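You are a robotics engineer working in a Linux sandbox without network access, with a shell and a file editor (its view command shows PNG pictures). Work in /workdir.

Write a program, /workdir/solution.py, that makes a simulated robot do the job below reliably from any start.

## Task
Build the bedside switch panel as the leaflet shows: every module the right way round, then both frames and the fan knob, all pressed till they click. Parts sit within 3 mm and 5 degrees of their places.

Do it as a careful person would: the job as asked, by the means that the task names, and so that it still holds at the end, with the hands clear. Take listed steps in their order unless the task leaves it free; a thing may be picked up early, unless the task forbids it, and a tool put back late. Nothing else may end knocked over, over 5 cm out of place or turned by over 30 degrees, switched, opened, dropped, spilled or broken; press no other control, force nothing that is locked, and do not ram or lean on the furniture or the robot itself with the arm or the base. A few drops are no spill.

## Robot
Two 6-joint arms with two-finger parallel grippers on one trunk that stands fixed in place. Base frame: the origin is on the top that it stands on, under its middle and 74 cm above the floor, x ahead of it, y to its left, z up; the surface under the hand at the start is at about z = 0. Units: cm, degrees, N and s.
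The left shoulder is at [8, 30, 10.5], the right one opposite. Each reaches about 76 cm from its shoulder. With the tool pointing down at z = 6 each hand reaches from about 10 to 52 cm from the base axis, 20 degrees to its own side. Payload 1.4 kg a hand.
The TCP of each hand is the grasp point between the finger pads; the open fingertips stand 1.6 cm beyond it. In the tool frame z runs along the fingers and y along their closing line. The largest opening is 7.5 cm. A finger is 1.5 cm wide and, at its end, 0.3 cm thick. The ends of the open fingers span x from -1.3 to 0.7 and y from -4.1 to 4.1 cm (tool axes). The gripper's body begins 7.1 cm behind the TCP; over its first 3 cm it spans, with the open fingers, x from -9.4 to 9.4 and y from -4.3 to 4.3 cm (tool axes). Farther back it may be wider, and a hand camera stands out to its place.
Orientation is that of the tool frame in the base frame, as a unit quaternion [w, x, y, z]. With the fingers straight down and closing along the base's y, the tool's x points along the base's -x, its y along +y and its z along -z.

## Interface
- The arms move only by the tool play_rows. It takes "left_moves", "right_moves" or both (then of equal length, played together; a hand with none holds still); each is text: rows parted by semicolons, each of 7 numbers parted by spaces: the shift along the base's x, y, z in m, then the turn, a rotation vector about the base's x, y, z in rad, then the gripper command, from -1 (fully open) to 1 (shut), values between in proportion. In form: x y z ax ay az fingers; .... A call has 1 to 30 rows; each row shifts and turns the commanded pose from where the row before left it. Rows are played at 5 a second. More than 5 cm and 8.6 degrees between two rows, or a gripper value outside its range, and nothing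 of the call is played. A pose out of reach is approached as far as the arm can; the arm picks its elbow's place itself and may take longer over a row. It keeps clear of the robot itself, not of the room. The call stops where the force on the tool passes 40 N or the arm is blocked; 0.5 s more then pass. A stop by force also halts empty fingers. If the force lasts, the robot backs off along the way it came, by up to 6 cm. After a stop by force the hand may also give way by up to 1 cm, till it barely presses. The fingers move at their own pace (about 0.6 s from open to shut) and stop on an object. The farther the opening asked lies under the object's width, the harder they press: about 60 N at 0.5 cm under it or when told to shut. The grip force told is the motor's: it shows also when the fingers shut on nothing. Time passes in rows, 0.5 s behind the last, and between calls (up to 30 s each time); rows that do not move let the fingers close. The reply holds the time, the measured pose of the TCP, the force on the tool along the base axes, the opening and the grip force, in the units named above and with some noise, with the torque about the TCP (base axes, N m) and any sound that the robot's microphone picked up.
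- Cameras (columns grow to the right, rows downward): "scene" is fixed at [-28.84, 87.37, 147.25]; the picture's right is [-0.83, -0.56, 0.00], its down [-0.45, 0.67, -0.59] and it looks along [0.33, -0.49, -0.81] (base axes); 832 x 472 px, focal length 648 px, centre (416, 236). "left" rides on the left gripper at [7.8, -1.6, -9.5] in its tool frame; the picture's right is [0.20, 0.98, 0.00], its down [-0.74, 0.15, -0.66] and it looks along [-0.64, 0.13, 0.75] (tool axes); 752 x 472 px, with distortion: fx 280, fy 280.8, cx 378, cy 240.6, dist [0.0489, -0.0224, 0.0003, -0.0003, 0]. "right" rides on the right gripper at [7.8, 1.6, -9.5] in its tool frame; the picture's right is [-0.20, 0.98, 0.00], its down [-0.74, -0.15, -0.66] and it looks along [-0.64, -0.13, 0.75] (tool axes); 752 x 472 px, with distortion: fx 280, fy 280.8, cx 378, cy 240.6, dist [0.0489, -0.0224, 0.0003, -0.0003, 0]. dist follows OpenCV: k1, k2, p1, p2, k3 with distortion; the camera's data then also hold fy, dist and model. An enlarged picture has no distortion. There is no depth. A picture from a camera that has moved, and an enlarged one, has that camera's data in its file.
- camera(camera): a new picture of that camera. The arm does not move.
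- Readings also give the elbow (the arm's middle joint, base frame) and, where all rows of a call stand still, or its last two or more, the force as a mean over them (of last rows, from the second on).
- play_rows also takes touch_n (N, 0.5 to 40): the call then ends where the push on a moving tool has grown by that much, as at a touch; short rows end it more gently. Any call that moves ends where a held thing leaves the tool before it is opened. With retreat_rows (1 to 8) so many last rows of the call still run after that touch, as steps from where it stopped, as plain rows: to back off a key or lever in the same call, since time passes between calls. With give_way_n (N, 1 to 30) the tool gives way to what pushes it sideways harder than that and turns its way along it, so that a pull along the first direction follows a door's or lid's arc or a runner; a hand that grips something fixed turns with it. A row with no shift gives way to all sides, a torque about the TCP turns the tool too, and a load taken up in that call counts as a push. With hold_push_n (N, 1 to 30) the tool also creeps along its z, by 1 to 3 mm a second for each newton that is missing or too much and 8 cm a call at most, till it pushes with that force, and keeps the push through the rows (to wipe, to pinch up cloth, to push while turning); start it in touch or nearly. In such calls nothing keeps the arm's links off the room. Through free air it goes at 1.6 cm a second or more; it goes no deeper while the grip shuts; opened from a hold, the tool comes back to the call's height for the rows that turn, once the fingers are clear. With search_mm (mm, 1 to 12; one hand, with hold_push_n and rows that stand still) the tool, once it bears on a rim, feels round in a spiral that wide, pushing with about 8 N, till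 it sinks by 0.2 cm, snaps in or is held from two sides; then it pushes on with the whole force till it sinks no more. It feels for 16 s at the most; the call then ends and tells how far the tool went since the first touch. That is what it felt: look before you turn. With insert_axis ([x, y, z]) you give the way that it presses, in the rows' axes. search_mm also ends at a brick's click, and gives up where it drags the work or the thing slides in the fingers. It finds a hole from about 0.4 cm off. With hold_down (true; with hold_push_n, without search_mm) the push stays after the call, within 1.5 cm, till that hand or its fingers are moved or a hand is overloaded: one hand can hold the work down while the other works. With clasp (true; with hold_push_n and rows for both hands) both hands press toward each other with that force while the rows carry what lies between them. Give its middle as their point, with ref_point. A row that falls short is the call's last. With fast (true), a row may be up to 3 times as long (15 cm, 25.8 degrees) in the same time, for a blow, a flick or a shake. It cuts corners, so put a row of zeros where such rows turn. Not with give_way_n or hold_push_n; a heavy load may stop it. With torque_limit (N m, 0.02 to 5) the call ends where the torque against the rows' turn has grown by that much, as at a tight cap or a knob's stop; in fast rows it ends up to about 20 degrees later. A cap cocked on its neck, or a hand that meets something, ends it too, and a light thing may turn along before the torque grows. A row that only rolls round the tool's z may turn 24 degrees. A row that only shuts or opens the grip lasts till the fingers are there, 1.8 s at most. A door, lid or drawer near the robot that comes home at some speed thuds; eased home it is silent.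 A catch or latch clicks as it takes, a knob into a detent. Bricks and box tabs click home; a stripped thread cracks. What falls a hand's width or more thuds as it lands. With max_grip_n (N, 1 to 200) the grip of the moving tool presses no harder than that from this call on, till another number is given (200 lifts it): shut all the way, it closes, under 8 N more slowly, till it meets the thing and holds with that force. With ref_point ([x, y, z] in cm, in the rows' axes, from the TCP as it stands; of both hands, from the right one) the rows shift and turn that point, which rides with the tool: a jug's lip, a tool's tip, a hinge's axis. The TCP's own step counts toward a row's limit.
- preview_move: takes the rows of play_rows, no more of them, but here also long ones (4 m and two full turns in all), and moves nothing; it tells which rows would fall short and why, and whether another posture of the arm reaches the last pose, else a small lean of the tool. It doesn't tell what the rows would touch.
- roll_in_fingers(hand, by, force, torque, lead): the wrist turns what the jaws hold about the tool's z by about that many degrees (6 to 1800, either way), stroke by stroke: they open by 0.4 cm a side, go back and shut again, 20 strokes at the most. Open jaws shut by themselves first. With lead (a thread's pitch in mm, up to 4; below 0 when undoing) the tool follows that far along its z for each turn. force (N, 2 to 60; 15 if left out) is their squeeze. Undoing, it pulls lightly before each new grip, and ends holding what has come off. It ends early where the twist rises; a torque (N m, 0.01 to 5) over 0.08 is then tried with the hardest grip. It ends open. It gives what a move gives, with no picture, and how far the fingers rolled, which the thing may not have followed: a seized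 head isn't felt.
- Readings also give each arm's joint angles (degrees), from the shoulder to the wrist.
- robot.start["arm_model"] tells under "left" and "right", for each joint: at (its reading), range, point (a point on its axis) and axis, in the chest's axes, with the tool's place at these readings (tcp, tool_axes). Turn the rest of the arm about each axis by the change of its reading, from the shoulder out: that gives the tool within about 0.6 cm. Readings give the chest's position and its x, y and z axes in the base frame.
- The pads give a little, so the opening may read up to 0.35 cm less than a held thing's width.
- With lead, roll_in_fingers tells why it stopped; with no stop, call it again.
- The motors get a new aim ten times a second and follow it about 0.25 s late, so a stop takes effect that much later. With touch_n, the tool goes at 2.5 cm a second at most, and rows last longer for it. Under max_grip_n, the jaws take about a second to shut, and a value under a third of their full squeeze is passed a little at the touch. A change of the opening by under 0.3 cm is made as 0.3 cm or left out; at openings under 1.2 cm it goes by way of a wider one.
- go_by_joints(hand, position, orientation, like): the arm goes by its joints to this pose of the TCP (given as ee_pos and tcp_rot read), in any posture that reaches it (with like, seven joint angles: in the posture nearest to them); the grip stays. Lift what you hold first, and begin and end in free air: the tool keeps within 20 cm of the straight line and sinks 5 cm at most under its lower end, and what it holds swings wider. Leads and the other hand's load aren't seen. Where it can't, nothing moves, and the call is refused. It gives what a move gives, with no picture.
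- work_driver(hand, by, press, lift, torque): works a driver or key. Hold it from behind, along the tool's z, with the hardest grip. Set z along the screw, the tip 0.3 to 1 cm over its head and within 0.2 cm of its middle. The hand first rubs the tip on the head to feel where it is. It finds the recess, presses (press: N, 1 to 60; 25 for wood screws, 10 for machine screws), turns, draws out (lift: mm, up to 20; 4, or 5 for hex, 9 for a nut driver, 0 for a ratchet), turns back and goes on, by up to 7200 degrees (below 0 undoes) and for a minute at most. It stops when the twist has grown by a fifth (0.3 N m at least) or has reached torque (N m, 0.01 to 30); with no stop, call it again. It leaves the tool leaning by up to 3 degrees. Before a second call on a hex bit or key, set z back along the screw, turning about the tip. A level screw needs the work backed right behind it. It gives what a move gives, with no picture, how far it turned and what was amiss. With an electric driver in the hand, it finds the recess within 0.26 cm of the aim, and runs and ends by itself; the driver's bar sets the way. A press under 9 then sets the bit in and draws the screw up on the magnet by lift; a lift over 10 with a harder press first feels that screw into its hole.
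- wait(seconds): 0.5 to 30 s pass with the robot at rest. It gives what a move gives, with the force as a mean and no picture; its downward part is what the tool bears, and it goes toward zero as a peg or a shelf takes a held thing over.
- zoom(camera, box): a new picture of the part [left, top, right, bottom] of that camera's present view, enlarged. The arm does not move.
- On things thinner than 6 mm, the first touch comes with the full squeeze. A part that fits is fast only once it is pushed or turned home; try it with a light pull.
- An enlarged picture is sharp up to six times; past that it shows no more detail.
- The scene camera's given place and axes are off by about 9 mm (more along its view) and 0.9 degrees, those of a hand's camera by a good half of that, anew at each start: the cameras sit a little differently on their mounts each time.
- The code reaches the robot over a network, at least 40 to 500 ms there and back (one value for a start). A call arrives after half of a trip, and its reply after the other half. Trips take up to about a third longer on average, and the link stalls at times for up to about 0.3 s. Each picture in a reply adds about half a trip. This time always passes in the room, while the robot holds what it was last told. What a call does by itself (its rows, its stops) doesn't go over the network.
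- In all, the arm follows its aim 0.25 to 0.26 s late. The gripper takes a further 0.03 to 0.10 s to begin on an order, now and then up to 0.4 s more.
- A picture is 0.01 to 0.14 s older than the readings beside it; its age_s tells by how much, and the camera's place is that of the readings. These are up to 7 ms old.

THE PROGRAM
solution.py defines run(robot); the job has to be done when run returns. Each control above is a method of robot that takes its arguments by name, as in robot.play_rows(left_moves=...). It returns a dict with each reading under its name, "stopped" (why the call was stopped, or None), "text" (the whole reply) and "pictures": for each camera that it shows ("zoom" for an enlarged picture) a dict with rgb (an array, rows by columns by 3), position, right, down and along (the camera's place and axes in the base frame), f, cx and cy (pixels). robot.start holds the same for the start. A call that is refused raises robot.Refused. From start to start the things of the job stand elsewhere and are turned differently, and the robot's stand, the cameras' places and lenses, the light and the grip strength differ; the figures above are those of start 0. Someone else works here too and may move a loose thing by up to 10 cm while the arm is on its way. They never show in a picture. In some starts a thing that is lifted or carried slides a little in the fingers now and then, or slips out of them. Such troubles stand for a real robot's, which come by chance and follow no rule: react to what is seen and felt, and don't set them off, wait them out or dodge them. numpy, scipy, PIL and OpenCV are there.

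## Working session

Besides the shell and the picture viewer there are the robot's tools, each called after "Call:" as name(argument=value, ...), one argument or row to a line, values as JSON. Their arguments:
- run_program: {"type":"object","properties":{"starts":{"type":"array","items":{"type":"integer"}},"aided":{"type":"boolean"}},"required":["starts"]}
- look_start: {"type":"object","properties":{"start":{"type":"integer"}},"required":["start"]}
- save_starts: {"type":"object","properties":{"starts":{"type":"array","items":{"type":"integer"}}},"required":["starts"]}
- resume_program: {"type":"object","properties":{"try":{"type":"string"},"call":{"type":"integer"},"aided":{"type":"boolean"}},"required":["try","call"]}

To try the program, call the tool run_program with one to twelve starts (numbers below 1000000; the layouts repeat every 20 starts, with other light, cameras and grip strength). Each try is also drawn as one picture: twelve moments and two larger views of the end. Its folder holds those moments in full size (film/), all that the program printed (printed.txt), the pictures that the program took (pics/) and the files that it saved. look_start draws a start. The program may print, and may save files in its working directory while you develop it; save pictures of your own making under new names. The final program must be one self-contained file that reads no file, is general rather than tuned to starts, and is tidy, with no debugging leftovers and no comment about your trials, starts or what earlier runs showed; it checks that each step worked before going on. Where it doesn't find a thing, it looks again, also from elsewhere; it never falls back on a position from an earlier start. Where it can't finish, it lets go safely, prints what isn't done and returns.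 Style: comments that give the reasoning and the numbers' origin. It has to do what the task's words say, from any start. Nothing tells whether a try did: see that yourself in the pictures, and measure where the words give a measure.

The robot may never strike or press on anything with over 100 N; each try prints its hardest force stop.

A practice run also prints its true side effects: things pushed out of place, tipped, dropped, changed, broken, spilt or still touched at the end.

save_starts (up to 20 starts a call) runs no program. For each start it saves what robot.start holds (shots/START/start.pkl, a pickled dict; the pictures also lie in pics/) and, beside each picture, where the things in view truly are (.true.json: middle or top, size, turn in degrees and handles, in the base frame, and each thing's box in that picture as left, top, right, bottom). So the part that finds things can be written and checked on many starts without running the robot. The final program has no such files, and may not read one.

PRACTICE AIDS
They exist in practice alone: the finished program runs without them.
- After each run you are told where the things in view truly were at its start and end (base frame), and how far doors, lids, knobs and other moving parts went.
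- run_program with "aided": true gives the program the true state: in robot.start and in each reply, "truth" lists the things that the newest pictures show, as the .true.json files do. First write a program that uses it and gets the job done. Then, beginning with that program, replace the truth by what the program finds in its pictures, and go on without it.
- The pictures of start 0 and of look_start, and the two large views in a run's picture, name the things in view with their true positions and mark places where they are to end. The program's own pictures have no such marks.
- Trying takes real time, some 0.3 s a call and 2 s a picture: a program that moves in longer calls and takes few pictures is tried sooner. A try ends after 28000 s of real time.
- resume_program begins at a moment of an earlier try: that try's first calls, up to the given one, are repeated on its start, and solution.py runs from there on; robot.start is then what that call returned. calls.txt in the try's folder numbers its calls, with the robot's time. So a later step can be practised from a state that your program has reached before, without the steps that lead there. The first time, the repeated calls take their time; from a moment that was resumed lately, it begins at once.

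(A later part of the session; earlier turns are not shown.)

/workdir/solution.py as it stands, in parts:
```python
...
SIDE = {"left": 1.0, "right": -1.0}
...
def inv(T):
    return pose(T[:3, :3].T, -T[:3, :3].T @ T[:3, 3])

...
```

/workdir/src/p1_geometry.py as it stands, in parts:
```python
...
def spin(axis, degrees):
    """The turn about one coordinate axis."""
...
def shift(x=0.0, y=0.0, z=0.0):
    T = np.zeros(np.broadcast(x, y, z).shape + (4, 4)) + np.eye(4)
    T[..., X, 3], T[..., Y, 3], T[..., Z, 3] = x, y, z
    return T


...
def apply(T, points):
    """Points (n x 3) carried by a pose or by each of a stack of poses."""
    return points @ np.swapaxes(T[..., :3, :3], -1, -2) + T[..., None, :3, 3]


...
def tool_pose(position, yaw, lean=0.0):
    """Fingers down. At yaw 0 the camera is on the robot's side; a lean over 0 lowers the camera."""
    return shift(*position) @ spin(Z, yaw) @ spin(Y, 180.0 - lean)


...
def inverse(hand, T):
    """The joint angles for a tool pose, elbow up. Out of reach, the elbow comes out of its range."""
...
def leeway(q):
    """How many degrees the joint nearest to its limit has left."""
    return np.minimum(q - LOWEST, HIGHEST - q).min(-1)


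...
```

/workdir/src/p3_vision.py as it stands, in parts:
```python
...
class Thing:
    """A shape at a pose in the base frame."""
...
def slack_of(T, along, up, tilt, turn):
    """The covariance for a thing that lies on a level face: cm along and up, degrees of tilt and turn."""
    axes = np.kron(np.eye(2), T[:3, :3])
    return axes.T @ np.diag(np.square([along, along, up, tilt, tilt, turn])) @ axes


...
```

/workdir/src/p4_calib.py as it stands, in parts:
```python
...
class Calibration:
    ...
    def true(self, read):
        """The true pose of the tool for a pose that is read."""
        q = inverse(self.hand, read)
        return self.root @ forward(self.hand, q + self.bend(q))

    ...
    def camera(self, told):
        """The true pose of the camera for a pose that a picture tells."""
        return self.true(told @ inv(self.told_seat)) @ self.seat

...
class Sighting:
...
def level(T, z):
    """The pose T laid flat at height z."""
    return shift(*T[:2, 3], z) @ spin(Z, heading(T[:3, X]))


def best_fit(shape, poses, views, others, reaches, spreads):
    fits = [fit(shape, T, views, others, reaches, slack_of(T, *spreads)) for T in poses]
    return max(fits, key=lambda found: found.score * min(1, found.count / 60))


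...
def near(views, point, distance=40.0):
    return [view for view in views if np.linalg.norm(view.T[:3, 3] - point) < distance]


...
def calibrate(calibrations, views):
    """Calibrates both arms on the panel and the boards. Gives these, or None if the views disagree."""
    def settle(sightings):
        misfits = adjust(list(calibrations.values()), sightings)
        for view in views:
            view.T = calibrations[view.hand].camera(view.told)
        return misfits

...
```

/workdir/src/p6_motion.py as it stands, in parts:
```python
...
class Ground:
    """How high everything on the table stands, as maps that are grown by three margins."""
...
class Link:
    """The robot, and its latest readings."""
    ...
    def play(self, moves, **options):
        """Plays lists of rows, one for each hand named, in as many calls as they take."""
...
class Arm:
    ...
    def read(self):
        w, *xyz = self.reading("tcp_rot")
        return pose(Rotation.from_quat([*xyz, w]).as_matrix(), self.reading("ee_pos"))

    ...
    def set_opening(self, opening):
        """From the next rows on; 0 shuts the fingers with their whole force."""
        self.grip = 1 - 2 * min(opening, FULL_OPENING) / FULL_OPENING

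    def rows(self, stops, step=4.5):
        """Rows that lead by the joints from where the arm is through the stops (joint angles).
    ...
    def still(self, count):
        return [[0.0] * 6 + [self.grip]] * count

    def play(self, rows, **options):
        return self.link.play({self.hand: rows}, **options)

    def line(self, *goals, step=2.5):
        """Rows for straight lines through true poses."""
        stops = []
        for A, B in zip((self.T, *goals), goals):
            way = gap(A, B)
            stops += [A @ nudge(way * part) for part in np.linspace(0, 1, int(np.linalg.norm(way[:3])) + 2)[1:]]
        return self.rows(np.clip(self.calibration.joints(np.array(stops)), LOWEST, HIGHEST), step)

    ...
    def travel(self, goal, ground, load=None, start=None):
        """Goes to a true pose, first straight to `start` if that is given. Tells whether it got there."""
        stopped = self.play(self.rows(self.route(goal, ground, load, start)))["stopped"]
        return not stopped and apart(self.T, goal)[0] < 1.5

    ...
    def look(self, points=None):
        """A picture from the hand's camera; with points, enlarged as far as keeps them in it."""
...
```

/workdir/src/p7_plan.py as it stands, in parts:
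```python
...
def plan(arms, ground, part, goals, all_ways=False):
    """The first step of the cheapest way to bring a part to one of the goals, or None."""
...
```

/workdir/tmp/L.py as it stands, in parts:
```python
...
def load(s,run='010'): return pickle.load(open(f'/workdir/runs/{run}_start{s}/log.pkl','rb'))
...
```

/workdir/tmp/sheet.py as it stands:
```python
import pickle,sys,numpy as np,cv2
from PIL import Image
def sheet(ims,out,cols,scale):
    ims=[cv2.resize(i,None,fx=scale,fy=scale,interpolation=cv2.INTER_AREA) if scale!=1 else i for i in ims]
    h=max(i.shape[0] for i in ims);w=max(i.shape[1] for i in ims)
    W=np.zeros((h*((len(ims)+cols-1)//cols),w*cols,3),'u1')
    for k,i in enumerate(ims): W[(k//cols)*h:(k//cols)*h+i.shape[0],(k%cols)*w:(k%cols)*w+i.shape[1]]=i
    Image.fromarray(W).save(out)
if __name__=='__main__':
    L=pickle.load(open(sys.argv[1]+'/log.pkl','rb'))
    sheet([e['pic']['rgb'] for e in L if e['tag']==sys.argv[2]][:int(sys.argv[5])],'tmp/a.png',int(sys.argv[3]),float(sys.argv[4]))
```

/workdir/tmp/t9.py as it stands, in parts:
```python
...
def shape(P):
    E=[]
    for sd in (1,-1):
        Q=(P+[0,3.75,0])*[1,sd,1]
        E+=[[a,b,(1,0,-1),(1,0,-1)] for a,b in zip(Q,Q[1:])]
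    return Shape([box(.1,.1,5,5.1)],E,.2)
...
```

```bash
cd /workdir && cat src/p6_motion.py src/p7_plan.py
```

```text
# ---------------------------------------------------------------- keeping clear of things

def hand_points(opening):
    """Points on the hand in the tool's axes: those near the fingertips, and the rest.

    The outline is measured in pictures that one hand took of the other.
    """
    def slices(depths, count):
        outer = np.interp(depths, FINGER_OUTLINE[:4, Z], FINGER_OUTLINE[:4, Y])
        rear = np.interp(depths, (-5.3, -4.3, -2.6, TIP), (-9.5, -6.5, -4.6, -0.6))
        points = [(x, y, z) for z, thick, back in zip(depths, outer, rear)
                  for x in np.linspace(back, 0.6, count) for y in (0, thick)]
        return np.concatenate(both_fingers(np.array(points), opening))

    across = np.linspace(-4.3, 4.3, 7)
    rail = [(x, y, -6.3) for x in np.linspace(-9.6, 0.7, 6) for y in across] + [(-9.6, y, -8.8) for y in across]
    motor = [(x, 0, z) for x in (-7.2, -1.6) for z in (-11, -13.5, -16)]
    camera = [(x, y, z) for x, z in ((8.9, -9.3), (10.2, -10.9), (8.2, -12.6)) for y in (-2.9, -1.6, -0.3)]
    return slices([TIP, 0.9, 0.2, -0.5, -1.2, -1.9], 3), np.r_[slices([-3.0, -4.3, -5.3], 5), rail, motor], np.array(camera)


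class Ground:
    """How high everything on the table stands, as maps that are grown by three margins."""

    CELL, CORNER, SIZE = 0.2, np.array([-15.0, -66.0]), (450, 660)
    # Beside and above things: for the fingertips, which go by a close look; for the rest of the hand;
    # and for the wrist and forearm, which are taken as points on their axes.
    MARGINS = ((0.2, 0.1), (0.6, 0.5), (4.6, 4.6))

    def __init__(self, things):
        x, y = np.indices(self.SIZE) * self.CELL + self.CORNER[:, None, None]
        heights = np.zeros(self.SIZE, np.float32)
        # The robot's own mast and arm bases, as the scene camera shows them.
        heights[(abs(x - 6) < 4) & (abs(abs(y) - 30) < 10.5)] = 1
        heights[np.hypot(x - 6, abs(y) - 30) < 6] = 13
        heights[np.hypot(x, y) < 5.5] = 7
        heights[np.hypot(x, y) < 3.5] = 60
        boards = [thing.middle for thing in things if thing.shape is BOARD]
        # The leaflet stands behind the boards and leans away at 54 degrees; a wall runs along their right.
        foot = min((middle[X] for middle in boards), default=24.0) + 14.5
        heights = np.maximum(heights, 1.4 * (x - foot), dtype=np.float32)
        heights[y < min((middle[Y] for middle in boards), default=-15.0) - 36] = 60
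        for thing in things:
            for corners in apply(thing.T, thing.shape.corners).reshape(-1, 8, 3):
                cover = np.zeros(self.SIZE, np.uint8)
                cv2.fillConvexPoly(cover, cv2.convexHull(np.stack(self.cells(corners)[::-1], 1)), 1)
                heights[cover > 0] = np.maximum(heights[cover > 0], corners[:, Z].max())
        self.heights = heights
        self.maps = [cv2.dilate(heights, cv2.getStructuringElement(cv2.MORPH_ELLIPSE, (2 * round(beside / self.CELL) + 1,) * 2))
                     + above for beside, above in self.MARGINS]

    def cells(self, points):
        return tuple(np.clip((points[..., k] - self.CORNER[k]) / self.CELL + 0.5, 0, self.SIZE[k] - 1).astype(np.int32)
                     for k in (X, Y))

    def room(self, points, margin):
        """How far the lowest of the points stays over the map, for each set of points."""
        return (points[..., Z] - self.maps[margin][self.cells(points)]).min(-1)

    def room_for_hand(self, hand, T, opening):
        tips, body, camera = hand_points(opening)
        body = np.r_[body, camera * [1, SIDE[hand], 1]]
        _, elbow, pitch, roll, _ = (link[..., :3, 3] for link in links(hand, inverse(hand, T)))
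        arm = np.stack([elbow, (elbow + pitch) / 2, pitch, (pitch + roll) / 2, roll], -2)
        T = T.astype(np.float32)
        return np.min([self.room(apply(T, tips.astype(np.float32)), 0), self.room(apply(T, body.astype(np.float32)), 1),
                       self.room(arm, 2)], axis=0)


# ---------------------------------------------------------------- moving an arm

class Link:
    """The robot, and its latest readings."""

    def __init__(self, robot):
        self.robot, self.reading = robot, robot.start

    def play(self, moves, **options):
        """Plays lists of rows, one for each hand named, in as many calls as they take."""
        length = max(len(rows) for rows in moves.values())
        for first in range(0, length, 30):
            texts = {}
            for hand, rows in moves.items():
                rows = rows + [[0.0] * 6 + rows[-1][-1:]] * (length - len(rows))
                texts[hand + "_moves"] = "; ".join(" ".join(f"{v:.5f}" for v in row) for row in rows[first:first + 30])
            self.reading = self.robot.play_rows(**texts, **options)
            if self.reading["stopped"]:
                break
        return self.reading


class Arm:
    """One arm, moved in true poses of its tool."""

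    def __init__(self, link, hand):
        self.link, self.hand = link, hand
        self.grip = -1.0
        told = View(link.reading["pictures"][hand], hand, FULL_OPENING).told
        self.calibration = Calibration(hand, self.read, inv(self.read) @ told)

    def reading(self, name):
        return self.link.reading[f"{self.hand}_{name}"]

    @property
    def read(self):
        w, *xyz = self.reading("tcp_rot")
        return pose(Rotation.from_quat([*xyz, w]).as_matrix(), self.reading("ee_pos"))

    @property
    def T(self):
        return self.calibration.true(self.read)

    @property
    def opening(self):
        return self.reading("grip_width")

    def set_opening(self, opening):
        """From the next rows on; 0 shuts the fingers with their whole force."""
        self.grip = 1 - 2 * min(opening, FULL_OPENING) / FULL_OPENING

    def rows(self, stops, step=4.5):
        """Rows that lead by the joints from where the arm is through the stops (joint angles).

        They count from the reading, so whatever the arm trails its aim by stays as it is.
        """
        stops = np.array([inverse(self.hand, self.read), *stops])
        fine = np.concatenate([np.linspace(a, b, int(4 * abs(b - a).max()) + 2) for a, b in zip(stops, stops[1:])])
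        distance, angle = apart(forward(self.hand, fine[:-1]), forward(self.hand, fine[1:]))
        progress = np.r_[0, np.cumsum(np.maximum(distance / step, angle / 8.0))]  # under 8.6 degrees a row
        marks = np.linspace(0, progress[-1], int(progress[-1]) + 2)
        poses = forward(self.hand, np.stack([np.interp(marks, progress, joint) for joint in fine.T], -1))
        turns = Rotation.from_matrix(poses[1:, :3, :3] @ np.swapaxes(poses[:-1, :3, :3], 1, 2)).as_rotvec()
        return [[*(way / 100), *turn, self.grip] for way, turn in zip(np.diff(poses[:, :3, 3], axis=0), turns)]

    def still(self, count):
        return [[0.0] * 6 + [self.grip]] * count

    def play(self, rows, **options):
        return self.link.play({self.hand: rows}, **options)

    def line(self, *goals, step=2.5):
        """Rows for straight lines through true poses."""
        stops = []
        for A, B in zip((self.T, *goals), goals):
            way = gap(A, B)
            stops += [A @ nudge(way * part) for part in np.linspace(0, 1, int(np.linalg.norm(way[:3])) + 2)[1:]]
        return self.rows(np.clip(self.calibration.joints(np.array(stops)), LOWEST, HIGHEST), step)

    def route(self, goal, ground, load=None, start=None):
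        """Stops that lead to a true pose clear of the ground, the shoulder lifting the hand over things.

        `load` holds points of what is carried, in the tool's axes.
        """
        ends = self.calibration.joints(np.array([self.T if start is None else start, goal]))
        opening = FULL_OPENING * (1 - self.grip) / 2 if load is None else self.opening
        best = -np.inf, None
        for lifts in sorted(itertools.product((0, 3, 6, 10, 15, 22), repeat=2), key=sum):
            lifted = ends - np.outer(lifts, np.eye(6)[1])
            T = self.calibration.true(forward(self.hand, np.linspace(*lifted, 30)))
            room = ground.room_for_hand(self.hand, T, opening).min()
            if load is not None:
                room = min(room, ground.room(apply(T, load), 1).min())
            best = max(best, (room, [ends[0], *lifted, ends[1]]), key=lambda option: option[0])
            if room > 0.5:  # the arm cuts corners by about that much
                break
        return best[1]

    def travel(self, goal, ground, load=None, start=None):
        """Goes to a true pose, first straight to `start` if that is given. Tells whether it got there."""
        stopped = self.play(self.rows(self.route(goal, ground, load, start)))["stopped"]
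        return not stopped and apart(self.T, goal)[0] < 1.5

    def settle(self, goal, within):
        """Soft joints leave the tool a little short; this adds what is missing till it is `within` cm."""
        for _ in range(4):
            distance, angle = apart(self.T, goal)
            if distance < within and angle < 6 * within:
                break
            self.play(self.line(goal))

    def look(self, points=None):
        """A picture from the hand's camera; with points, enlarged as far as keeps them in it."""
        if points is None:
            picture = self.link.robot.camera(camera=self.hand)["pictures"][self.hand]
        else:
            wide = View(self.link.robot.start["pictures"][self.hand], self.hand, self.opening)
            wide.T = self.T @ self.calibration.seat
            pixels, full = wide.project(points), np.array(wide.rgb.shape[1::-1])
            low, high = np.clip([pixels.min(0), pixels.max(0)], 0, full)
            size = full * np.clip(((high - low) / full).max(), 0.3, 1.0)
            corner = np.clip((low + high - size) / 2, 0, full - size)
            box = [int(v) for v in (*corner, *(corner + size))]
            picture = self.link.robot.zoom(camera=self.hand, box=box)["pictures"]["zoom"]
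        view = View(picture, self.hand, self.opening)
        if self.calibration.white is not None:
            self.calibration.prepare(view)
        return view


# ---------------------------------------------------------------- choosing grasps
# Half of the modules lie on their sides, and neither hand reaches every slot or turns every way. So
# a part may have to be put down and taken anew on its way; the planner finds the cheapest such chain.

PLAY = 1.1  # how much wider than a part the fingers open round it
HOVER = 4.3  # from here a module's foot clears its neighbours' caps by a centimetre


class Grasps:
    """Ways to hold a shape: poses of the tool in its axes, with their widths and costs.

    `last` marks those with which the part can be put in: by its ends, as the row has no room beside it.
    """

    def __init__(self, shape, turns):
        poses, self.width, self.cost, self.last = [], [], [], []
        for axes, centre, width, cost, last in turns:
            for lean, flip in itertools.product(np.arange(-180, 180, 5.0), (0, 180)):
                # The pads end just short of a cap's lower edge; from the side they go deeper.
                past = 0.4 + 0.2 * np.sin(np.radians(lean)) ** 2 if abs(lean) <= 130 else 0.15
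                poses.append(shift(*centre) @ axes @ spin(Y, 180 - lean) @ spin(Z, flip) @ shift(z=past - TIP))
                self.width.append(width)
                self.cost.append(cost)
                self.last.append(last and abs(lean) <= 45)
        self.poses, self.width, self.cost, self.last = map(np.array, (poses, self.width, self.cost, self.last))


def grasps_of(shape, all_ways):
    width, length, _ = np.ptp(shape.corners, axis=0)
    cap = (0, 0, -0.5)
    if shape is KNOB:
        return Grasps(shape, [(spin(Z, yaw), (0, 0, -0.7), 2 * KNOB_RADIUS, 0, True) for yaw in range(0, 180, 15)])
    if shape is FRAME:
        return Grasps(shape, [(np.eye(4), (0, 0, -0.4), length, 0, True)])
    turns = [(np.eye(4), cap, length, 0, True)]
    if all_ways or shape is not SINGLE:
        turns.append((spin(Z, 90), cap, width, 0.3, False))
    if all_ways and shape is not REGULATOR:
        turns.append((spin(X, 90), (0, 0, -MODULE_HEIGHT / 2), MODULE_HEIGHT, 0.5, False))
    return Grasps(shape, turns)


def lay(shape, turn):
    """The pose in which a shape, turned so, lies on the plane z = 0 with its middle over the origin."""
    return shift(*-apply(turn, shape.middle[None])[0, :2], -apply(turn, shape.corners)[:, Z].min()) @ turn


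def grasp_costs(arm, ground, places, grasps, spare):
    """What it costs to hold a part at each place with each grasp; endless where the arm can't.

    `spare` is how many degrees every joint must have left.
    """
    costs = np.full((len(places), len(grasps.poses)), np.inf)
    sink = places[:, Z] @ grasps.poses[:, :, Z].T
    level = places[:, Z] @ grasps.poses[:, :, Y].T
    away = np.hypot(*(places[:, :2, 3] - arm_root(arm.hand)[:2]).T)[:, None]
    i, j = np.nonzero((sink < -0.5) & (abs(level) < 0.55) & (away > 15) & (away < 64))
    T = places[i] @ grasps.poses[j]
    left = leeway(arm.calibration.rough_joints(T))
    i, j, T, left = (part[left > spare] for part in (i, j, T, left))
    left = np.minimum(left, leeway(arm.calibration.rough_joints(shift(z=HOVER) @ T)) + 1)
    room = np.full(len(T), -1.0)
    for width in np.unique(grasps.width):
        index = np.flatnonzero((grasps.width[j] == width) & (left > spare))
        for chunk in np.array_split(index, len(index) // 3000 + 1):
            room[chunk] = ground.room_for_hand(arm.hand, T[chunk], width + PLAY)
    lean = np.degrees(np.arccos(np.minimum(-sink[i, j], 1)))
    cost = grasps.cost[j] + (lean / 60) ** 2 + 0.5 * np.exp(-left / 4) + 0.4 * np.exp(-np.maximum(room, 0) / 0.3)
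    costs[i, j] = np.where(room > 0, cost, np.inf)
    return costs


def free_spots(ground, shape):
    """Spots on the table and the boards where a shape has level room all round, some 5 cm apart."""
    reach = np.linalg.norm((shape.corners - shape.middle)[:, :2], axis=1).max() + 0.7
    disc = cv2.getStructuringElement(cv2.MORPH_ELLIPSE, (2 * round(reach / Ground.CELL) + 1,) * 2)
    flat = (cv2.dilate(ground.heights, disc) == cv2.erode(ground.heights, disc)) & (ground.heights < BOARD_TOP + 0.05)
    openness = ndimage.distance_transform_edt(ground.heights < BOARD_TOP + 0.05) * flat
    x, y = np.indices(Ground.SIZE) * Ground.CELL + Ground.CORNER[:, None, None]
    openness[(x < 5) | (abs(y) > 42)] = 0  # stay well in from the table's edges
    spots = []
    while openness.max() > 0:
        best = np.unravel_index(openness.argmax(), Ground.SIZE)
        spots.append((x[best], y[best], ground.heights[best]))
        openness[np.hypot(x - x[best], y - y[best]) < 4] = 0
    return np.array(spots).reshape(-1, 3)


class Step:
    """One pick and place: which arm, its grasp and that grasp's width, where to, and whether that is the goal."""

    def __init__(self, cost, arm, grasp, width, place, last):
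        self.cost, self.arm, self.grasp, self.width, self.place, self.last = cost, arm, grasp, width, place, last


def plan(arms, ground, part, goals, all_ways=False):
    """The first step of the cheapest way to bring a part to one of the goals, or None."""
    grasps, goals = grasps_of(part.shape, all_ways), np.array(goals)

    def costs(places, spare):
        return np.concatenate([grasp_costs(arm, ground, places, grasps, spare) for arm in arms], axis=1)

    def step(total, place, last):
        best = total.argmin()
        arm, grasp = divmod(best, len(grasps.poses))
        return Step(total[best], arms[arm], grasps.poses[grasp], grasps.width[grasp], place[best], last)

    take = costs(part.T[None], 2.0)[0]
    # Leaning counts the more where the part is pressed in.
    put = costs(goals, 3.0) * 4 + np.tile(np.where(grasps.last, 0, np.inf), len(arms))
    best = step(take + put.min(0), goals[put.argmin(0)], True)
    extra = 2.0  # the cost of putting a part down and taking it anew
    if best.cost > take.min() + put.min() + extra:
        rests = [np.eye(4)] + [spin(Y, side * LYING) for side in (1, -1) if part.shape is SINGLE]
        yaws = np.arange(0, 360, 90.0 if part.shape is KNOB else 30.0)
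        spots = shift(*free_spots(ground, part.shape).T)
        places = (spots[:, None, None] @ spin(Z, yaws)[:, None] @ [lay(part.shape, rest) for rest in rests]).reshape(-1, 4, 4)
        hold = costs(places, 5.0)
        detour = sum(np.linalg.norm(places[:, :3, 3] - end[:3, 3], axis=1) for end in (part.T, goals[0])) / 100
        onward = put.min(0)
        for _ in range(3):
            via = hold + ((hold + onward).min(1) + detour + extra)[:, None]
            onward = via.min(0)
            best = min(best, step(take + onward, places[via.argmin(0)], False), key=lambda option: option.cost)
    return best if np.isfinite(best.cost) else None
```

```bash
cd /workdir && cat tmp/L.py tmp/t2.py tmp/t11.py tmp/t10.py; ls src/old; cat src/old/e1.py
```

```text
import glob,pickle,time,sys,os
for _f in sorted(glob.glob('/workdir/src/p[0-9]*.py')): exec(compile(open(_f).read(),_f,'exec'))
sys.path.insert(0,'/workdir/tmp')
from sheet import sheet
np.set_printoptions(precision=2, suppress=True, linewidth=200)
def draw(view,things,im=None,col=(0,255,0),z=1,others=None):
    if im is None: im=cv2.resize((255*(view.rgb/255.)**0.7).astype('u1'),None,fx=z,fy=z,interpolation=cv2.INTER_CUBIC)
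    for t in things:
        i=edges_in_sight(view,t,[o for o in (things if others is None else others) if o is not t])
        for p in (view.project(apply(t.T,t.shape.points[i]))+.5)*z: cv2.circle(im,(int(p[0]),int(p[1])),1,col,-1)
    return im
STARTS=(0,1,3,7,9,10,13,14,15,16,17,18)
def load(s,run='010'): return pickle.load(open(f'/workdir/runs/{run}_start{s}/log.pkl','rb'))
def read_pose(r,h):
    q=r[h+'_tcp_rot'];return pose(Rotation.from_quat([*q[1:],q[0]]).as_matrix(),r[h+'_ee_pos'])
def mkviews(L,tags=('survey',)):
    V=[]
    for e in L:
        if e['tag'] in tags:
            v=View(e['pic'],e['cam'],e['read'][e['cam']+'_grip_width']);v.truth=e['truth'];v.tag=e['tag'];v.read=e['read'];V.append(v)
    return V
def mkcal(L):
    return {h:Calibration(h,tool_pose((39.8,29.7*SIDE[h],11.5),0),inv(read_pose(e['read'],h))@View(e['pic'],h,0).told) for h in SIDE for e in [[e for e in L if e['cam']==h][0]]}
def setup(s,tags=('survey',)):
    L=load(s);V=mkviews(L,tags);C,M=pickle.load(open('/workdir/tmp/cal.pkl','rb'))[s]
    cal=mkcal(L)
    for h in SIDE: cal[h].finger_seat=C[h][0];cal[h].set_errors(C[h][1])
    for h in SIDE: cal[h].find_white([v for v in mkviews(L) if v.hand==h])
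    for v in V: v.white=cal[v.hand].white;v.mask_fingers(cal[v.hand].seat);v.T=cal[v.hand].camera(v.told)
    return V,cal,[Thing(sh,T,k) for sh,T,k in zip((PANEL,BOARD,BOARD),M,('panel','board','board'))]
def use(n): exec(open(f'/workdir/tmp/{n}.py').read().split('\nif __name__')[0],globals())
exec(open('/workdir/tmp/L.py').read())
out={}
for s in STARTS:
    L=load(s);V=mkviews(L);cal=mkcal(L);t0=time.time()
    sc=[cal[h].find_seat([v for v in V if v.hand==h]) for h in SIDE]
    for h in SIDE: cal[h].find_white([v for v in V if v.hand==h])
    for v in V: v.white=cal[v.hand].white;v.mask_fingers(cal[v.hand].seat)
    marks=calibrate(cal,V)
    m,ag=calibrate.info
    print(s,np.array(sc),len(m),np.sort(m).round(1)[[len(m)//2,-3,-2,-1]],[ag.count(h) for h in SIDE],'%.1fs'%(time.time()-t0))
    if marks is None: continue
    print('   ',*[np.r_[cal[h].errors[12:],cal[h].white] for h in SIDE],end='')
    for t,n in zip(marks,('switch panel','parts board','parts board')):
        tr=min((x for x in V[-1].truth if x['name']==n),key=lambda x:np.hypot(*(x['centre'][:2]-t.T[:2,3])))
        print('   ',t.T[:2,3]-tr['centre'][:2],wrap(2*(heading(t.T[:3,0])-tr['yaw'])).round(1)/2,end='')
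    print()
    out[s]=({h:(c.finger_seat,c.errors) for h,c in cal.items()},[t.T for t in marks])
pickle.dump(out,open('/workdir/tmp/cal.pkl','wb'))
exec(open('/workdir/tmp/L.py').read());use('t10')
class FA:
    def __init__(s,h,c): s.hand,s.calibration=h,c
KIND={'lamp switch':'lamp','fan regulator':'regulator','privacy switch':'privacy','charger module':'charger','service switch':'service','blank module':'blank','socket module':'socket','cover frame':'frame','fan knob':'knob'}
if __name__=='__main__':
  for s in STARTS:
    V,cal,M=setup(s);P=truth_things(V);arms=[FA(h,cal[h]) for h in SIDE];t0=time.time()
    for p in P: p.kind=KIND[p.kind]
    jobs=[(k,shift(u*PITCH,v*ROW,1.2)) for k,u,v,w in SLOTS]+[('frame',shift(0,v*ROW,1.0)) for v in (1,-1)]+[('knob',shift(0,ROW,3.1))]
    todo=list(P);out=[];n=0
    for k,g in jobs:
        G=M[0].T@g;goals=[G@spin(Z,a) for a in {'blank':(0,180),'frame':(0,180),'knob':range(0,360,15)}.get(k,(0,))]
        c=[p for p in todo if p.kind==k]
        if not c: continue
        p=min(c,key=lambda p:np.linalg.norm(p.middle-G[:3,3]));todo.remove(p);txt=k[:3]+':'
        for it in range(6):
            gr=Ground([o for o in M+P if o is not p]);st=plan(arms,gr,p,goals)
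            if st is None: st=plan(arms,gr,p,goals,True);txt+='*'
            if st is None: txt+='FAIL';p.T=G;break
            ln=lambda T:np.degrees(np.arctan2(-T[2,0],-T[2,2]))
            txt+='%s(%d,%d)'%(st.arm.hand[0],round(ln(p.T@st.grasp)),round(ln(st.place@st.grasp)))+('' if st.last else '@%d,%d '%tuple(st.place[:2,3]));p.T=st.place;n+=1
            if st.last: break
        out.append(txt)
    print(s,n,'%.0fs'%(time.time()-t0),' | '.join(out))
exec(open('/workdir/tmp/L.py').read());use('t4')
def shape_of(n): return {'socket module':SOCKET,'fan regulator':REGULATOR,'cover frame':FRAME,'fan knob':KNOB}.get(n,SINGLE)
def guesses(t):
    sh=shape_of(t['name']);o=[]
    for tl in ({0} if t['tilt']<5 else {t['tilt'],-t['tilt']}):
        o.append(shift(*t['centre'])@spin(Z,t['yaw'])@spin(Y,tl)@shift(*-sh.middle))
    return sh,o
def truth_things(V):
    out=[]
    for t in V[-1].truth:
        if t['name'] in('switch panel','parts board','leaflet'): continue
        sh,G=guesses(t);f=best_fit(sh,G,near(V,np.array(t['centre']),35),[],(.5,.3,.2),(.3,.15,3,3))
        th=Thing(sh,f.T,t['name']);th.score=f.score;th.truth=t;out.append(th)
    return out
if __name__=='__main__':
  rows={}
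  for s in STARTS:
    V,cal,M=setup(s,('survey','close'));P=truth_things([v for v in V if v.tag=='survey'])
    print(s,' '.join('%s:%d:%.2f'%(p.kind[:3],p.truth['tilt'],p.score) for p in P))
    for v in V:
        if v.tag!='close': continue
        for p in P:
            if np.linalg.norm(p.middle-v.T[:3,3])>26: continue
            oth=[o for o in P+M if o is not p]
            f=fit(p.shape,p.T,[v],oth,(.4,.25,.15,.1),slack_of(p.T,.2,.05,.5 if p.truth['tilt'] in(0,86) else 3,2))
            if f.score<.6 or f.count<50: continue
            t=Thing(p.shape,f.T);Pw,n,d,i,sl=matches(v,t,oth,.12);r=d-(v.project(Pw)*n).sum(1);q=p.shape.points[i];a=abs(p.shape.along[i]);sc=np.linalg.norm(sl[:,:3],axis=1)
            sx,sy=np.sign(q[:,0]),np.sign(q[:,1])
            if p.shape is FRAME:
                outer=(abs(q[:,0])>7.79)|(abs(q[:,1])>2.89);J=np.c_[outer*sx*sl[:,0]/2,outer*sy*sl[:,1]/2,~outer*sx*sl[:,0]/2,~outer*sy*sl[:,1]/2,-1.*(q[:,2]<-FRAME_HEIGHT+.01)*sl[:,2]]
            elif p.shape is KNOB: J=np.c_[(q[:,:2]*sl[:,:2]).sum(1)/KNOB_RADIUS*(q[:,2]==0),(q[:,:2]*sl[:,:2]).sum(1)/KNOB_RADIUS*(q[:,2]<0),-1.*(q[:,2]<-KNOB_HEIGHT+.01)*sl[:,2]]
            else:
                cap=q[:,2]>-CAP_HEIGHT-.001;J=np.c_[cap*sx*sl[:,0]/2,cap*sy*sl[:,1]/2,-1.*(abs(q[:,2]+CAP_HEIGHT)<.001)*sl[:,2],~cap*sx*sl[:,0]/2,~cap*sy*sl[:,1]/2,-1.*(q[:,2]<-MODULE_HEIGHT+.01)*sl[:,2]]
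            R=np.c_[sl,J,r]/sc[:,None];R*=(1/(1+(R[:,-1:]/.04)**2))**.5
            Lp=np.linalg.cholesky(inv(slack_of(p.T,1,.1,.5 if p.truth['tilt']==0 else 2,5))).T*.1
            R=np.r_[R,np.c_[Lp,np.zeros((6,R.shape[1]-7)),-Lp@gap(p.T,f.T)]]
            R=R[:,6:]-R[:,:6]@np.linalg.lstsq(R[:,:6],R[:,6:],rcond=None)[0];rows.setdefault(p.kind if p.shape is not SINGLE else 'single',[]).append(R)
  for k,R in rows.items():
    A=np.concatenate(R);print(k,len(R),np.linalg.lstsq(A[:,:-1],A[:,-1],rcond=None)[0].round(3).tolist())
e1.py
exp_base.py
kin.py
vis0.py
def look_pose(h, nadir, head, z=26.5):
    for dz in np.arange(0, 6, 0.5):
        for tilt in (0, 5, -5, 10, -10, -15, -20):
            T = tool([0, 0, 0], head, tilt); T[:3, 3] = np.r_[nadir, z - dz] - T[:3, :3] @ [7.8, 0, -9.5]
            if margin(h, T) > 3: return T
def run(robot):
    g = Rig(robot)
    rs = np.random.RandomState(int(robot.start['left_ee_pos'][2] * 100))
    for h in SIDE:
        s = SIDE[h]
        g.go(h, tool([33, 29 * s, 14], 0, 0), quiet=True)
        for nadir, head in (((26, 27), 0), ((11, 27), 0), ((19, 7), -15), ((20, 16), -55), ((31, 17), -100), ((28, 32), -60), ((20, 20), 40)):
            T = look_pose(h, (nadir[0], nadir[1] * s), head * s)
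            g.go(h, T, joint=True, quiet=True); g.shot(h, tag='survey')
            if nadir == (11, 27): g.shot(h, [216, 130, 536, 330], tag='fingers')
        parts = [t for t in g.truth if t['centre'][1] * s > 0 and t['name'] not in ('switch panel', 'parts board', 'leaflet')]
        rs.shuffle(parts)
        for t in parts[:4]:
            opts = [tool(np.add(t['centre'], [0, 0, 8]), t['yaw'] + k * 90, tl) for k in range(4) for tl in (0, 10)]
            T = max(opts, key=lambda T: margin(h, T) + rs.uniform(0, 10))
            if g.go(h, T, joint=True, quiet=True, grip=-0.65) is None: continue
            g.shot(h, [186, 30, 566, 268], tag='close')
        g.go(h, tool([22, 35 * s, 14], 0, 5), joint=True, quiet=True)
    g.save()
```

View /workdir/start0/pics/000_scene.png

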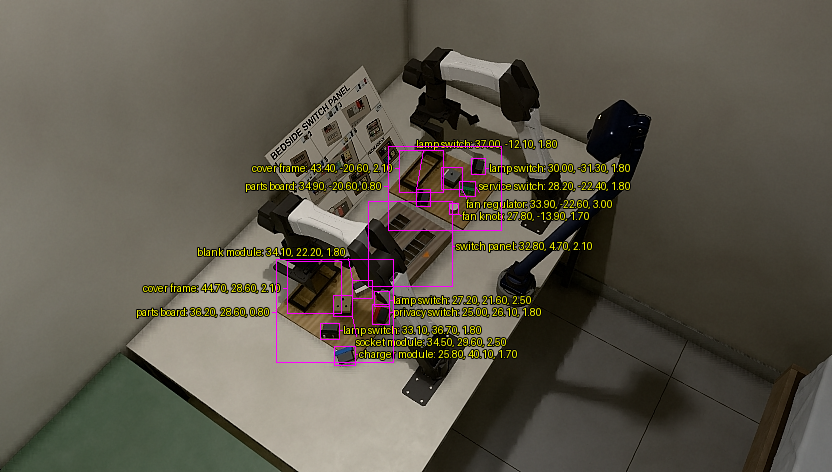

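```bash
cd /workdir && export OMP_NUM_THREADS=1 && cat > tmp/t12.py <<'EOF'
exec(open('/workdir/tmp/L.py').read())
def look_pose(h,nadir,head,z=26.5):
    for dz in np.arange(0,6,.5):
        for lean in (0,5,-5,10,-10,-15,-20):
            T=tool_pose((0,0,0),head,lean);T[:3,3]=np.r_[nadir,z-dz]-T[:3,:3]@[7.8,0,-9.5]
            q=inverse(h,T)
            if leeway(q)>4: return T,lean,q
for nadir,head in (((26,27),0),((20,20),40),((11,27),0),((8,17),-40),((6,17),-70),((13,5),-10),((19,7),-15),((20,16),-55),((27,11),-50),((31,17),-100),((28,32),-60),((20,36),-20),((14,36),10)):
    r=look_pose('left',nadir,head)
    print(nadir,head,None if r is None else (r[0][:3,3],r[1],r[2].round()))
for p,y,l in (((22,35,16),0,0),((24,34,17),0,0),((20,33,16),0,-5),((24,33,16),0,0)):
    q=inverse('left',tool_pose(p,y,l));print(p,q.round(),leeway(q))
EOF
python3 tmp/t12.py; python3 -c "
import json;print(json.load(open('/workdir/shots/0/pics/000_scene.true.json')))" | head -c 3000; ls shots/0 shots/0/pics
```

```text
(26, 27) 0 (array([34.6 , 27.  , 17.72]), 5, array([-5., 10., -8., 84.,  0., -5.]))
(20, 20) 40 (array([27.15, 26.  , 18.  ]), 10, array([ -8., -11.,  11.,  83.,   7., -47.]))
(11, 27) 0 (array([20.33, 27.  , 17.5 ]), 10, array([-11., -25.,  22.,  84.,   2., -11.]))
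(8, 17) -40 (array([15.15, 11.  , 18.5 ]), 10, array([-63., -11.,  10.,  82.,   4., -22.]))
(6, 17) -70 (array([ 8.94,  8.92, 17.72]), 5, array([-81.,  -7.,   8.,  84.,   1., -11.]))
(13, 5) -10 (array([22.19,  3.38, 18.  ]), 10, array([-57.,  10., -10.,  83.,   7., -46.]))
(19, 7) -15 (array([28.01,  4.58, 18.  ]), 10, array([-48.,  16., -18.,  83.,   5., -32.]))
(20, 16) -55 (array([24.93,  8.96, 17.72]), 5, array([-49.,   9.,  -7.,  84.,  -1.,   6.]))
(27, 11) -50 (array([33.  ,  3.85, 17.  ]), 10, array([-44.,  26., -29.,  83.,  -1.,   6.]))
(31, 17) -100 (array([29.38,  7.81, 17.5 ]), 10, array([-46.,  13., -12.,  84.,  -8.,  54.]))
(28, 32) -60 (array([32.67, 23.92, 18.5 ]), 10, array([-15.,   2.,  -2.,  83.,  -7.,  45.]))
(20, 36) -20 (array([28.08, 33.06, 17.72]), 5, array([ 5., -5.,  7., 84., -2., 25.]))
(14, 36) 10 (array([23.19, 37.62, 18.5 ]), 10, array([ 23., -16.,  13.,  83.,  -2.,  13.]))
(22, 35, 16) [ 14. -13.  18.  85.   0.  14.] 3.0847369028327307
(24, 34, 17) [10. -9. 12. 86.  0. 10.] 1.6079543125571263
(20, 33, 16) [  9. -14.  20.  89.   1.   9.] -0.969515547662013
(24, 33, 16) [  8. -10.  15.  84.   0.   8.] 3.794117214322341
{'time_s': 0.0, 'things': [{'name': 'switch panel', 'centre': [32.8, 4.7, 2.1], 'size': [20.0, 19.0, 4.2], 'yaw': -94.0, 'tilt': 0, 'foot_top_z': [0.0, 4.2], 'box': [368, 201, 452, 286]}, {'name': 'lamp switch', 'centre': [30.0, -31.3, 1.8], 'size': [2.2, 4.5, 3.3], 'yaw': -161.0, 'tilt': 86, 'foot_top_z': [0.7, 3.0], 'box': [471, 158, 485, 174]}, {'name': 'lamp switch', 'centre': [33.1, 36.7, 1.8], 'size': [2.2, 4.5, 3.3], 'yaw': -60.0, 'tilt': 86, 'foot_top_z': [0.7, 3.0], 'box': [320, 323, 339, 339]}, {'name': 'fan regulator', 'centre': [33.9, -22.6, 3.0], 'size': [4.4, 4.5, 4.4], 'yaw': -90.0, 'tilt': 0, 'foot_top_z': [0.8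, 5.2], 'box': [441, 167, 462, 189]}, {'name': 'privacy switch', 'centre': [25.0, 26.1, 1.8], 'size': [2.2, 4.5, 3.3], 'yaw': -163.0, 'tilt': 86, 'foot_top_z': [0.7, 3.0], 'box': [372, 304, 389, 324]}, {'name': 'lamp switch', 'centre': [27.2, 21.6, 2.5], 'size': [2.2, 4.5, 3.3], 'yaw': -90.0, 'tilt': 0, 'foot_top_z': [0.8, 4.1], 'box': [374, 291, 389, 306]}, {'name': 'charger module', 'centre': [25.8, 40.1, 1.7], 'size': [2.2, 4.5, 3.3], 'yaw': 98.0, 'tilt': 75, 'foot_top_z': [-0.3, 3.7], 'box': [334, 346, 355, 365]}, {'name': 'service switch', 'centre': [28.2, -22.4, 1.8], 'size': [2.2, 4.5, 3.3], 'yaw': -73.0, 'tilt': 86, 'foot_top_z': [0.7, 3.0], 'box': [459, 181, 475, 196]}, {'name': 'blank module', 'centre': [34.1, 22.2, 1.8], 'size': [2.2, 4.5, 3.3], 'yaw': -26.0, 'tilt': 86, 'foot_top_z': [0.7, 3.0], 'box': [352, 280, 372, 298]}, {'name': 'lamp switch', 'centre': [37.0, -12.1, 1.8], 'size': [2.2, 4.5, 3.3], 'yaw': -159.0, 'tilt': 86, 'foot_top_z': [0.7, 3.0], 'box': [416, 189, 430, 206]}, {'name': 'socket module', 'centre': [34.5, 29.6, 2.5], 'size': [4.4, 4.5, 3.3], 'yaw': -148.0, 'tilt': 0, 'foot_top_z': [0.8, 4.1], 'box': [333, 295, 352, 316]}, {'name': 'cover frame', 'centre': [44.7, 28.6, 2.1], 'size': [15.6, 5.8, 1.0], 'yaw': -90.0, 'tilt': 0, 'foot_top_z': [1.6, 2.6], 'box': [287, 261, 341, 313]}, {'name': 'cover frame', 'centre': [43.4, -20.6, 2.1], 'size': [15.6, 5.8, 1.0], 'yaw': -90.0, 'tilt': 0, 'foot_top_z': [1.6, 2.6], 'box': [399, 150, 443, 192]}, {'name': 'fan knob', 'centre': [27.8, -13.9, 1.7], 'size': [2.8, 2.8, 1.8], 'yaw': 12.0, 'tilt': 0, 'foot_top_z': [0.8, 2.6], 'box': [449, 203, 458, 214]}, {'name': 'parts board', 'centre': [36.2, 28.6, 0.8], 'size': [22.0, 26.0, 1.6], 'yaw': -90.0, 'tilt': 0, 'foot_top_z': [0.0, 1.6], 'box': [276, 259, 393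, 362]}, {'name': 'parts board', 'centre': [34.9, -20.6, 0.8], 'size': [22.0, 26.0, 1.6], 'yaw': -90.0, 'tilt': 0, 'foot_top_z': [0.0, 1.6], 'box': [388, 146, 501, 230]}]}
shots/0:
pics
start.pkl

shots/0/pics:
000_left.json
000_left.png
000_left.true.json
000_right.json
000_right.png
000_right.true.json
000_scene.json
000_scene.png
000_scene.true.json
```

```bash
cd /workdir && export OMP_NUM_THREADS=1 && mkdir -p dev && cat > dev/rec.py <<'EOF'


# ---- dev only
import pickle, time, traceback, os
np.set_printoptions(precision=2, suppress=True, linewidth=200)
LOG = []
class Rec:
    def __init__(self, robot):
        self._r, self.start, self.n, self.truth, self.tag = robot, robot.start, 0, robot.start.get("truth"), ""
        self.Refused = robot.Refused
        self.last = robot.start
        self.loud = False
    def __getattr__(self, name):
        f = getattr(self._r, name)
        def call(**kw):
            r = f(**kw); self.n += 1
            if r.get("truth"): self.truth = r["truth"]
            if "left_ee_pos" in r: self.last = r
            opts = {k: (v if not k.endswith("moves") else v.count(";") + 1) for k, v in kw.items()}
            LOG.append(dict(n=self.n, name=name, kw=kw, tag=self.tag, reply=r, read=self.last))
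            if name not in ("camera", "zoom"):
                h = "left" if "left_moves" in kw or kw.get("hand") == "left" else "right"
                extra = {k: v for k, v in r.items() if k not in self.start and k not in ("text", "stopped", "truth")}
                if self.loud or r["stopped"] or extra:
                    print("    #%d t%.0f" % (self.n, r["time"]), opts, "p", r[h + "_ee_pos"], "F", r[h + "_wrist_force"], "w", r[h + "_grip_width"], r[h + "_grip_force"], r["stopped"] or "", extra or "")
            return r
        return call
EOF
cat > dev/x1.py <<'EOF'

SURVEY = [((34.6, 27, 17.7), 0, 5), ((27, 26, 18), 40, 10), ((20.3, 27, 17.5), 0, 10), ((15, 11, 18.5), -40, 10),
          ((22, 3.5, 18), -10, 10), ((28, 4.5, 18), -15, 10), ((25, 9, 17.7), -55, 5), ((29.5, 8, 17.5), -100, 10),
          ((32.5, 24, 18.5), -60, 10)]
PARK = ((24, 34, 16), 0, 3)
KIND={'lamp switch':'lamp','fan regulator':'regulator','privacy switch':'privacy','charger module':'charger','service switch':'service','blank module':'blank','socket module':'socket','cover frame':'frame','fan knob':'knob'}

def mirrored(hand, position, yaw, lean):
    return tool_pose(np.multiply(position, (1, SIDE[hand], 1)), yaw * SIDE[hand], lean)

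def around(thing, margin):
    return (apply(thing.T, thing.shape.corners)[:, None] + margin * np.r_[np.eye(3)[:2], -np.eye(3)[:2]]).reshape(-1, 3)

class Job:
    def __init__(self, robot):
        self.robot = robot
        self.link = Link(robot)
        self.arms = {hand: Arm(self.link, hand) for hand in SIDE}
        self.active = None
    def survey(self):
        views = []
        for hand, arm in self.arms.items():
            for entry in SURVEY:
                arm.play(arm.rows([inverse(hand, mirrored(hand, *entry))]))
                views.append(arm.look())
            arm.play(arm.rows([inverse(hand, mirrored(hand, *PARK))]))
        marks = calibrate({hand: arm.calibration for hand, arm in self.arms.items()}, views)
        print("calib", [calibrate.info[1].count(h) for h in SIDE])
        self.panel, *self.boards = marks
        self.views = views
    def truth_parts(self):
        self.robot.camera(camera="scene")
        self.parts = []
        for t in self.robot.truth:
            if t["name"] not in KIND: continue
            kind = KIND[t["name"]]
            sh = {"socket": SOCKET, "regulator": REGULATOR, "frame": FRAME, "knob": KNOB}.get(kind, SINGLE)
            G = [shift(*t["centre"]) @ spin(Z, t["yaw"]) @ spin(Y, tl) @ shift(*-sh.middle) for tl in ({0} if t["tilt"] < 5 else {t["tilt"], -t["tilt"]})]
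            f = best_fit(sh, G, near(self.views, np.array(t["centre"]), 35), [], (.5, .3, .2), (.3, .15, 3, 3))
            self.parts.append(Thing(sh, f.T, kind))
    def things(self, but=None):
        return [t for t in (self.panel, *self.boards, *self.parts) if t is not but]
    def use(self, arm):
        if self.active not in (None, arm):
            self.active.travel(mirrored(self.active.hand, *PARK), Ground(self.things()))
        self.active = arm
    def take(self, part, step):
        arm = step.arm
        self.use(arm)
        arm.set_opening(step.width + PLAY)
        self.robot.tag = "pre"
        arm.travel(shift(z=HOVER) @ part.T @ step.grasp, Ground(self.things()))
        view = arm.look(around(part, 1.5))
        found = fit(part.shape, part.T, [view], self.things(part), (0.6, 0.4, 0.25, 0.15, 0.1), slack_of(part.T, 0.4, 0.15, 2, 3))
        print("  pre", round(found.score, 2), found.count, gap(part.T, found.T))
        LOG[-1].update(view=view.T, things=[(part.kind, found.T)])
        part.T = found.T
        goal = part.T @ step.grasp
        self.robot.loud = True
        arm.play(arm.line(shift(z=HOVER - 1.5) @ goal, goal, step=1.5))
        print("  at grasp", gap(goal, arm.T))
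        arm.set_opening(0)
        arm.play(arm.still(2))
        self.hold = inv(arm.T) @ part.T
        arm.play(arm.line(shift(z=HOVER) @ arm.T))
        self.robot.loud = False
        return arm.opening > step.width - 0.6
    def look_in_hand(self, arm, part, points):
        part.T = arm.T @ self.hold
        view = arm.look(np.r_[around(part, 1.0), points])
        axes = np.kron(np.eye(2), self.hold[:3, :3])
        slack = axes.T @ np.diag(np.square([0.3, 0.15, 0.3, 0.7, 4, 0.7])) @ axes
        found = fit(part.shape, part.T, [view], [], (0.5, 0.35, 0.25, 0.15, 0.1), slack)
        new = inv(arm.T) @ found.T
        print("  hand", round(found.score, 2), found.count, gap(self.hold, new), "in tool", new[:3, 3], new[:3, 1])
        part.T, self.hold = found.T, new
        LOG[-1].update(view=view.T, things=[(part.kind, found.T)])
        return view
    def load(self, part):
        return apply(self.hold, part.shape.points[::3])
    def put_down(self, part, step):
        arm = step.arm
        self.robot.tag = "put"
        arm.travel(shift(z=HOVER) @ step.place @ inv(self.hold), Ground(self.things(part)), self.load(part))
        self.look_in_hand(arm, part, np.zeros((0, 3)))
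        goal = step.place @ inv(self.hold)
        self.robot.loud = True
        arm.play(arm.line(shift(z=0.8) @ goal))
        arm.play(arm.line(shift(z=-0.5) @ goal, step=0.3), touch_n=5)
        print("  touch", gap(step.place, arm.T @ self.hold))
        part.T = step.place
        arm.set_opening(step.width + PLAY)
        arm.play(arm.still(2) + arm.line(shift(z=HOVER) @ arm.T))
        self.robot.loud = False
        view = arm.look(around(part, 1.5))
        found = fit(part.shape, part.T, [view], self.things(part), (0.6, 0.4, 0.25, 0.15, 0.1), slack_of(part.T, 0.4, 0.15, 2, 3))
        print("  post", round(found.score, 2), found.count, gap(part.T, found.T))
        LOG[-1].update(view=view.T, things=[(part.kind, found.T)])
        part.T = found.T
    def put_in(self, part, step):
        arm = step.arm
        self.robot.tag = "in"
        seat = inv(self.panel.T) @ step.place
        arm.travel(shift(z=HOVER) @ step.place @ inv(self.hold), Ground(self.things(part)), self.load(part))
        entry = {"frame": 1.2, "knob": 1.2}.get(part.kind, 2.2)
        for k in range(2):
            view = self.look_in_hand(arm, part, around(Thing(part.shape, self.panel.T @ seat), 3.0))
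            found = fit(PANEL, self.panel.T, [view], self.things(self.panel), (0.5, 0.35, 0.25, 0.15, 0.1), slack_of(self.panel.T, 0.4, 0.3, 0.7, 1))
            print("  panel", round(found.score, 2), found.count, gap(self.panel.T, found.T), "part-seat", gap(found.T @ seat, part.T))
            LOG[-1]["things"].append(("panel", found.T))
            P = found.T
            if k == 0:
                goal = P @ shift(z=entry + 0.5) @ seat @ inv(self.hold)
                self.robot.loud = True
                arm.play(arm.line(shift(z=1) @ goal, goal, step=1))
                print("  off", gap(goal, arm.T))
                arm.settle(goal, 0.05)
                print("  off", gap(goal, arm.T))
        self.panel.T = level(P, PANEL_TOP)
        goal = P @ seat @ inv(self.hold)
        arm.settle(P @ shift(z=entry + 0.4) @ seat @ inv(self.hold), 0.05)
        r = arm.play(arm.line(goal, step=0.3), touch_n=6)
        print("  touch", gap(P @ seat, arm.T @ self.hold), r["text"][:200].split("\n")[0])
        down = arm.read[:3, :3] @ arm.T[:3, :3].T @ -P[:3, Z]
        for push in (12, 25):
            r = arm.play(arm.still(10), hold_push_n=push, insert_axis=[float(v) for v in down], **({"search_mm": 4} if push == 12 else {}))
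            print("  push", gap(P @ seat, arm.T @ self.hold), [l for l in r["text"].split("\n") if not l.startswith(("left_", "right_", "chest", "time"))])
        arm.set_opening(step.width + PLAY)
        arm.play(arm.still(3) + arm.line(shift(z=HOVER) @ arm.T))
        self.robot.loud = False
        part.T = P @ seat
        view = arm.look(around(part, 4))
        fp = fit(PANEL, P, [view], self.things(self.panel), (0.5, 0.35, 0.25, 0.15, 0.1), slack_of(P, 0.4, 0.3, 0.7, 1))
        found = fit(part.shape, fp.T @ seat, [view], self.things(part), (0.4, 0.25, 0.15, 0.1), slack_of(part.T, 0.1, 0.4, 1, 1))
        print("  seated", round(found.score, 2), found.count, gap(fp.T @ seat, found.T), "panel moved", gap(P, fp.T))
        LOG[-1].update(view=view.T, things=[(part.kind, found.T), ("panel", fp.T)])
        self.robot.camera(camera="scene")
        for t in self.robot.truth:
            if np.hypot(*(t["centre"][:2] - part.T[:2, 3])) < 1: print("  truth", t)
    def install(self, kind, seat):
        G = self.panel.T @ seat
        part = min((p for p in self.parts if p.kind == kind and not hasattr(p, "done")), key=lambda p: np.linalg.norm(p.middle - G[:3, 3]))
        for _ in range(4):
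            goals = [self.panel.T @ seat @ spin(Z, a) for a in {'blank': (0, 180), 'frame': (0, 180), 'knob': range(0, 360, 15)}.get(kind, (0,))]
            ground = Ground(self.things(part))
            step = plan(list(self.arms.values()), ground, part, goals) or plan(list(self.arms.values()), ground, part, goals, True)
            ln = lambda T: round(np.degrees(np.arctan2(-T[2, 0], -T[2, 2])))
            print(kind, "#%d" % self.robot.n, step.arm.hand, step.last, ln(part.T @ step.grasp), ln(step.place @ step.grasp), part.T[:3, 3], step.place[:3, 3])
            if not self.take(part, step): print("MISSED"); return
            if step.last:
                self.put_in(part, step); part.done = True
                return
            self.put_down(part, step)

def run(robot):
    robot = Rec(robot)
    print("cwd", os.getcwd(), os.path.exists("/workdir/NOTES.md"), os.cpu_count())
    job = Job(robot)
    try:
        robot.tag = "survey"
        job.survey(); job.truth_parts()
        job.install("regulator", shift(0, ROW, 1.2))
        job.install("lamp", shift(-1.5 * PITCH, ROW, 1.2))
        job.install("frame", shift(0, ROW, 1.0))
        job.install("knob", shift(0, ROW, 3.1))
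    except Exception:
        traceback.print_exc(file=__import__("sys").stdout)
    pickle.dump(dict(log=LOG, start=robot.start, cal={h: (a.calibration.finger_seat, a.calibration.errors, a.calibration.white) for h, a in job.arms.items()}), open("log.pkl", "wb"))
EOF
cat src/p[1-7]*.py dev/rec.py dev/x1.py > solution.py && python3 -c "import solution"
```

```text
(no output)
```

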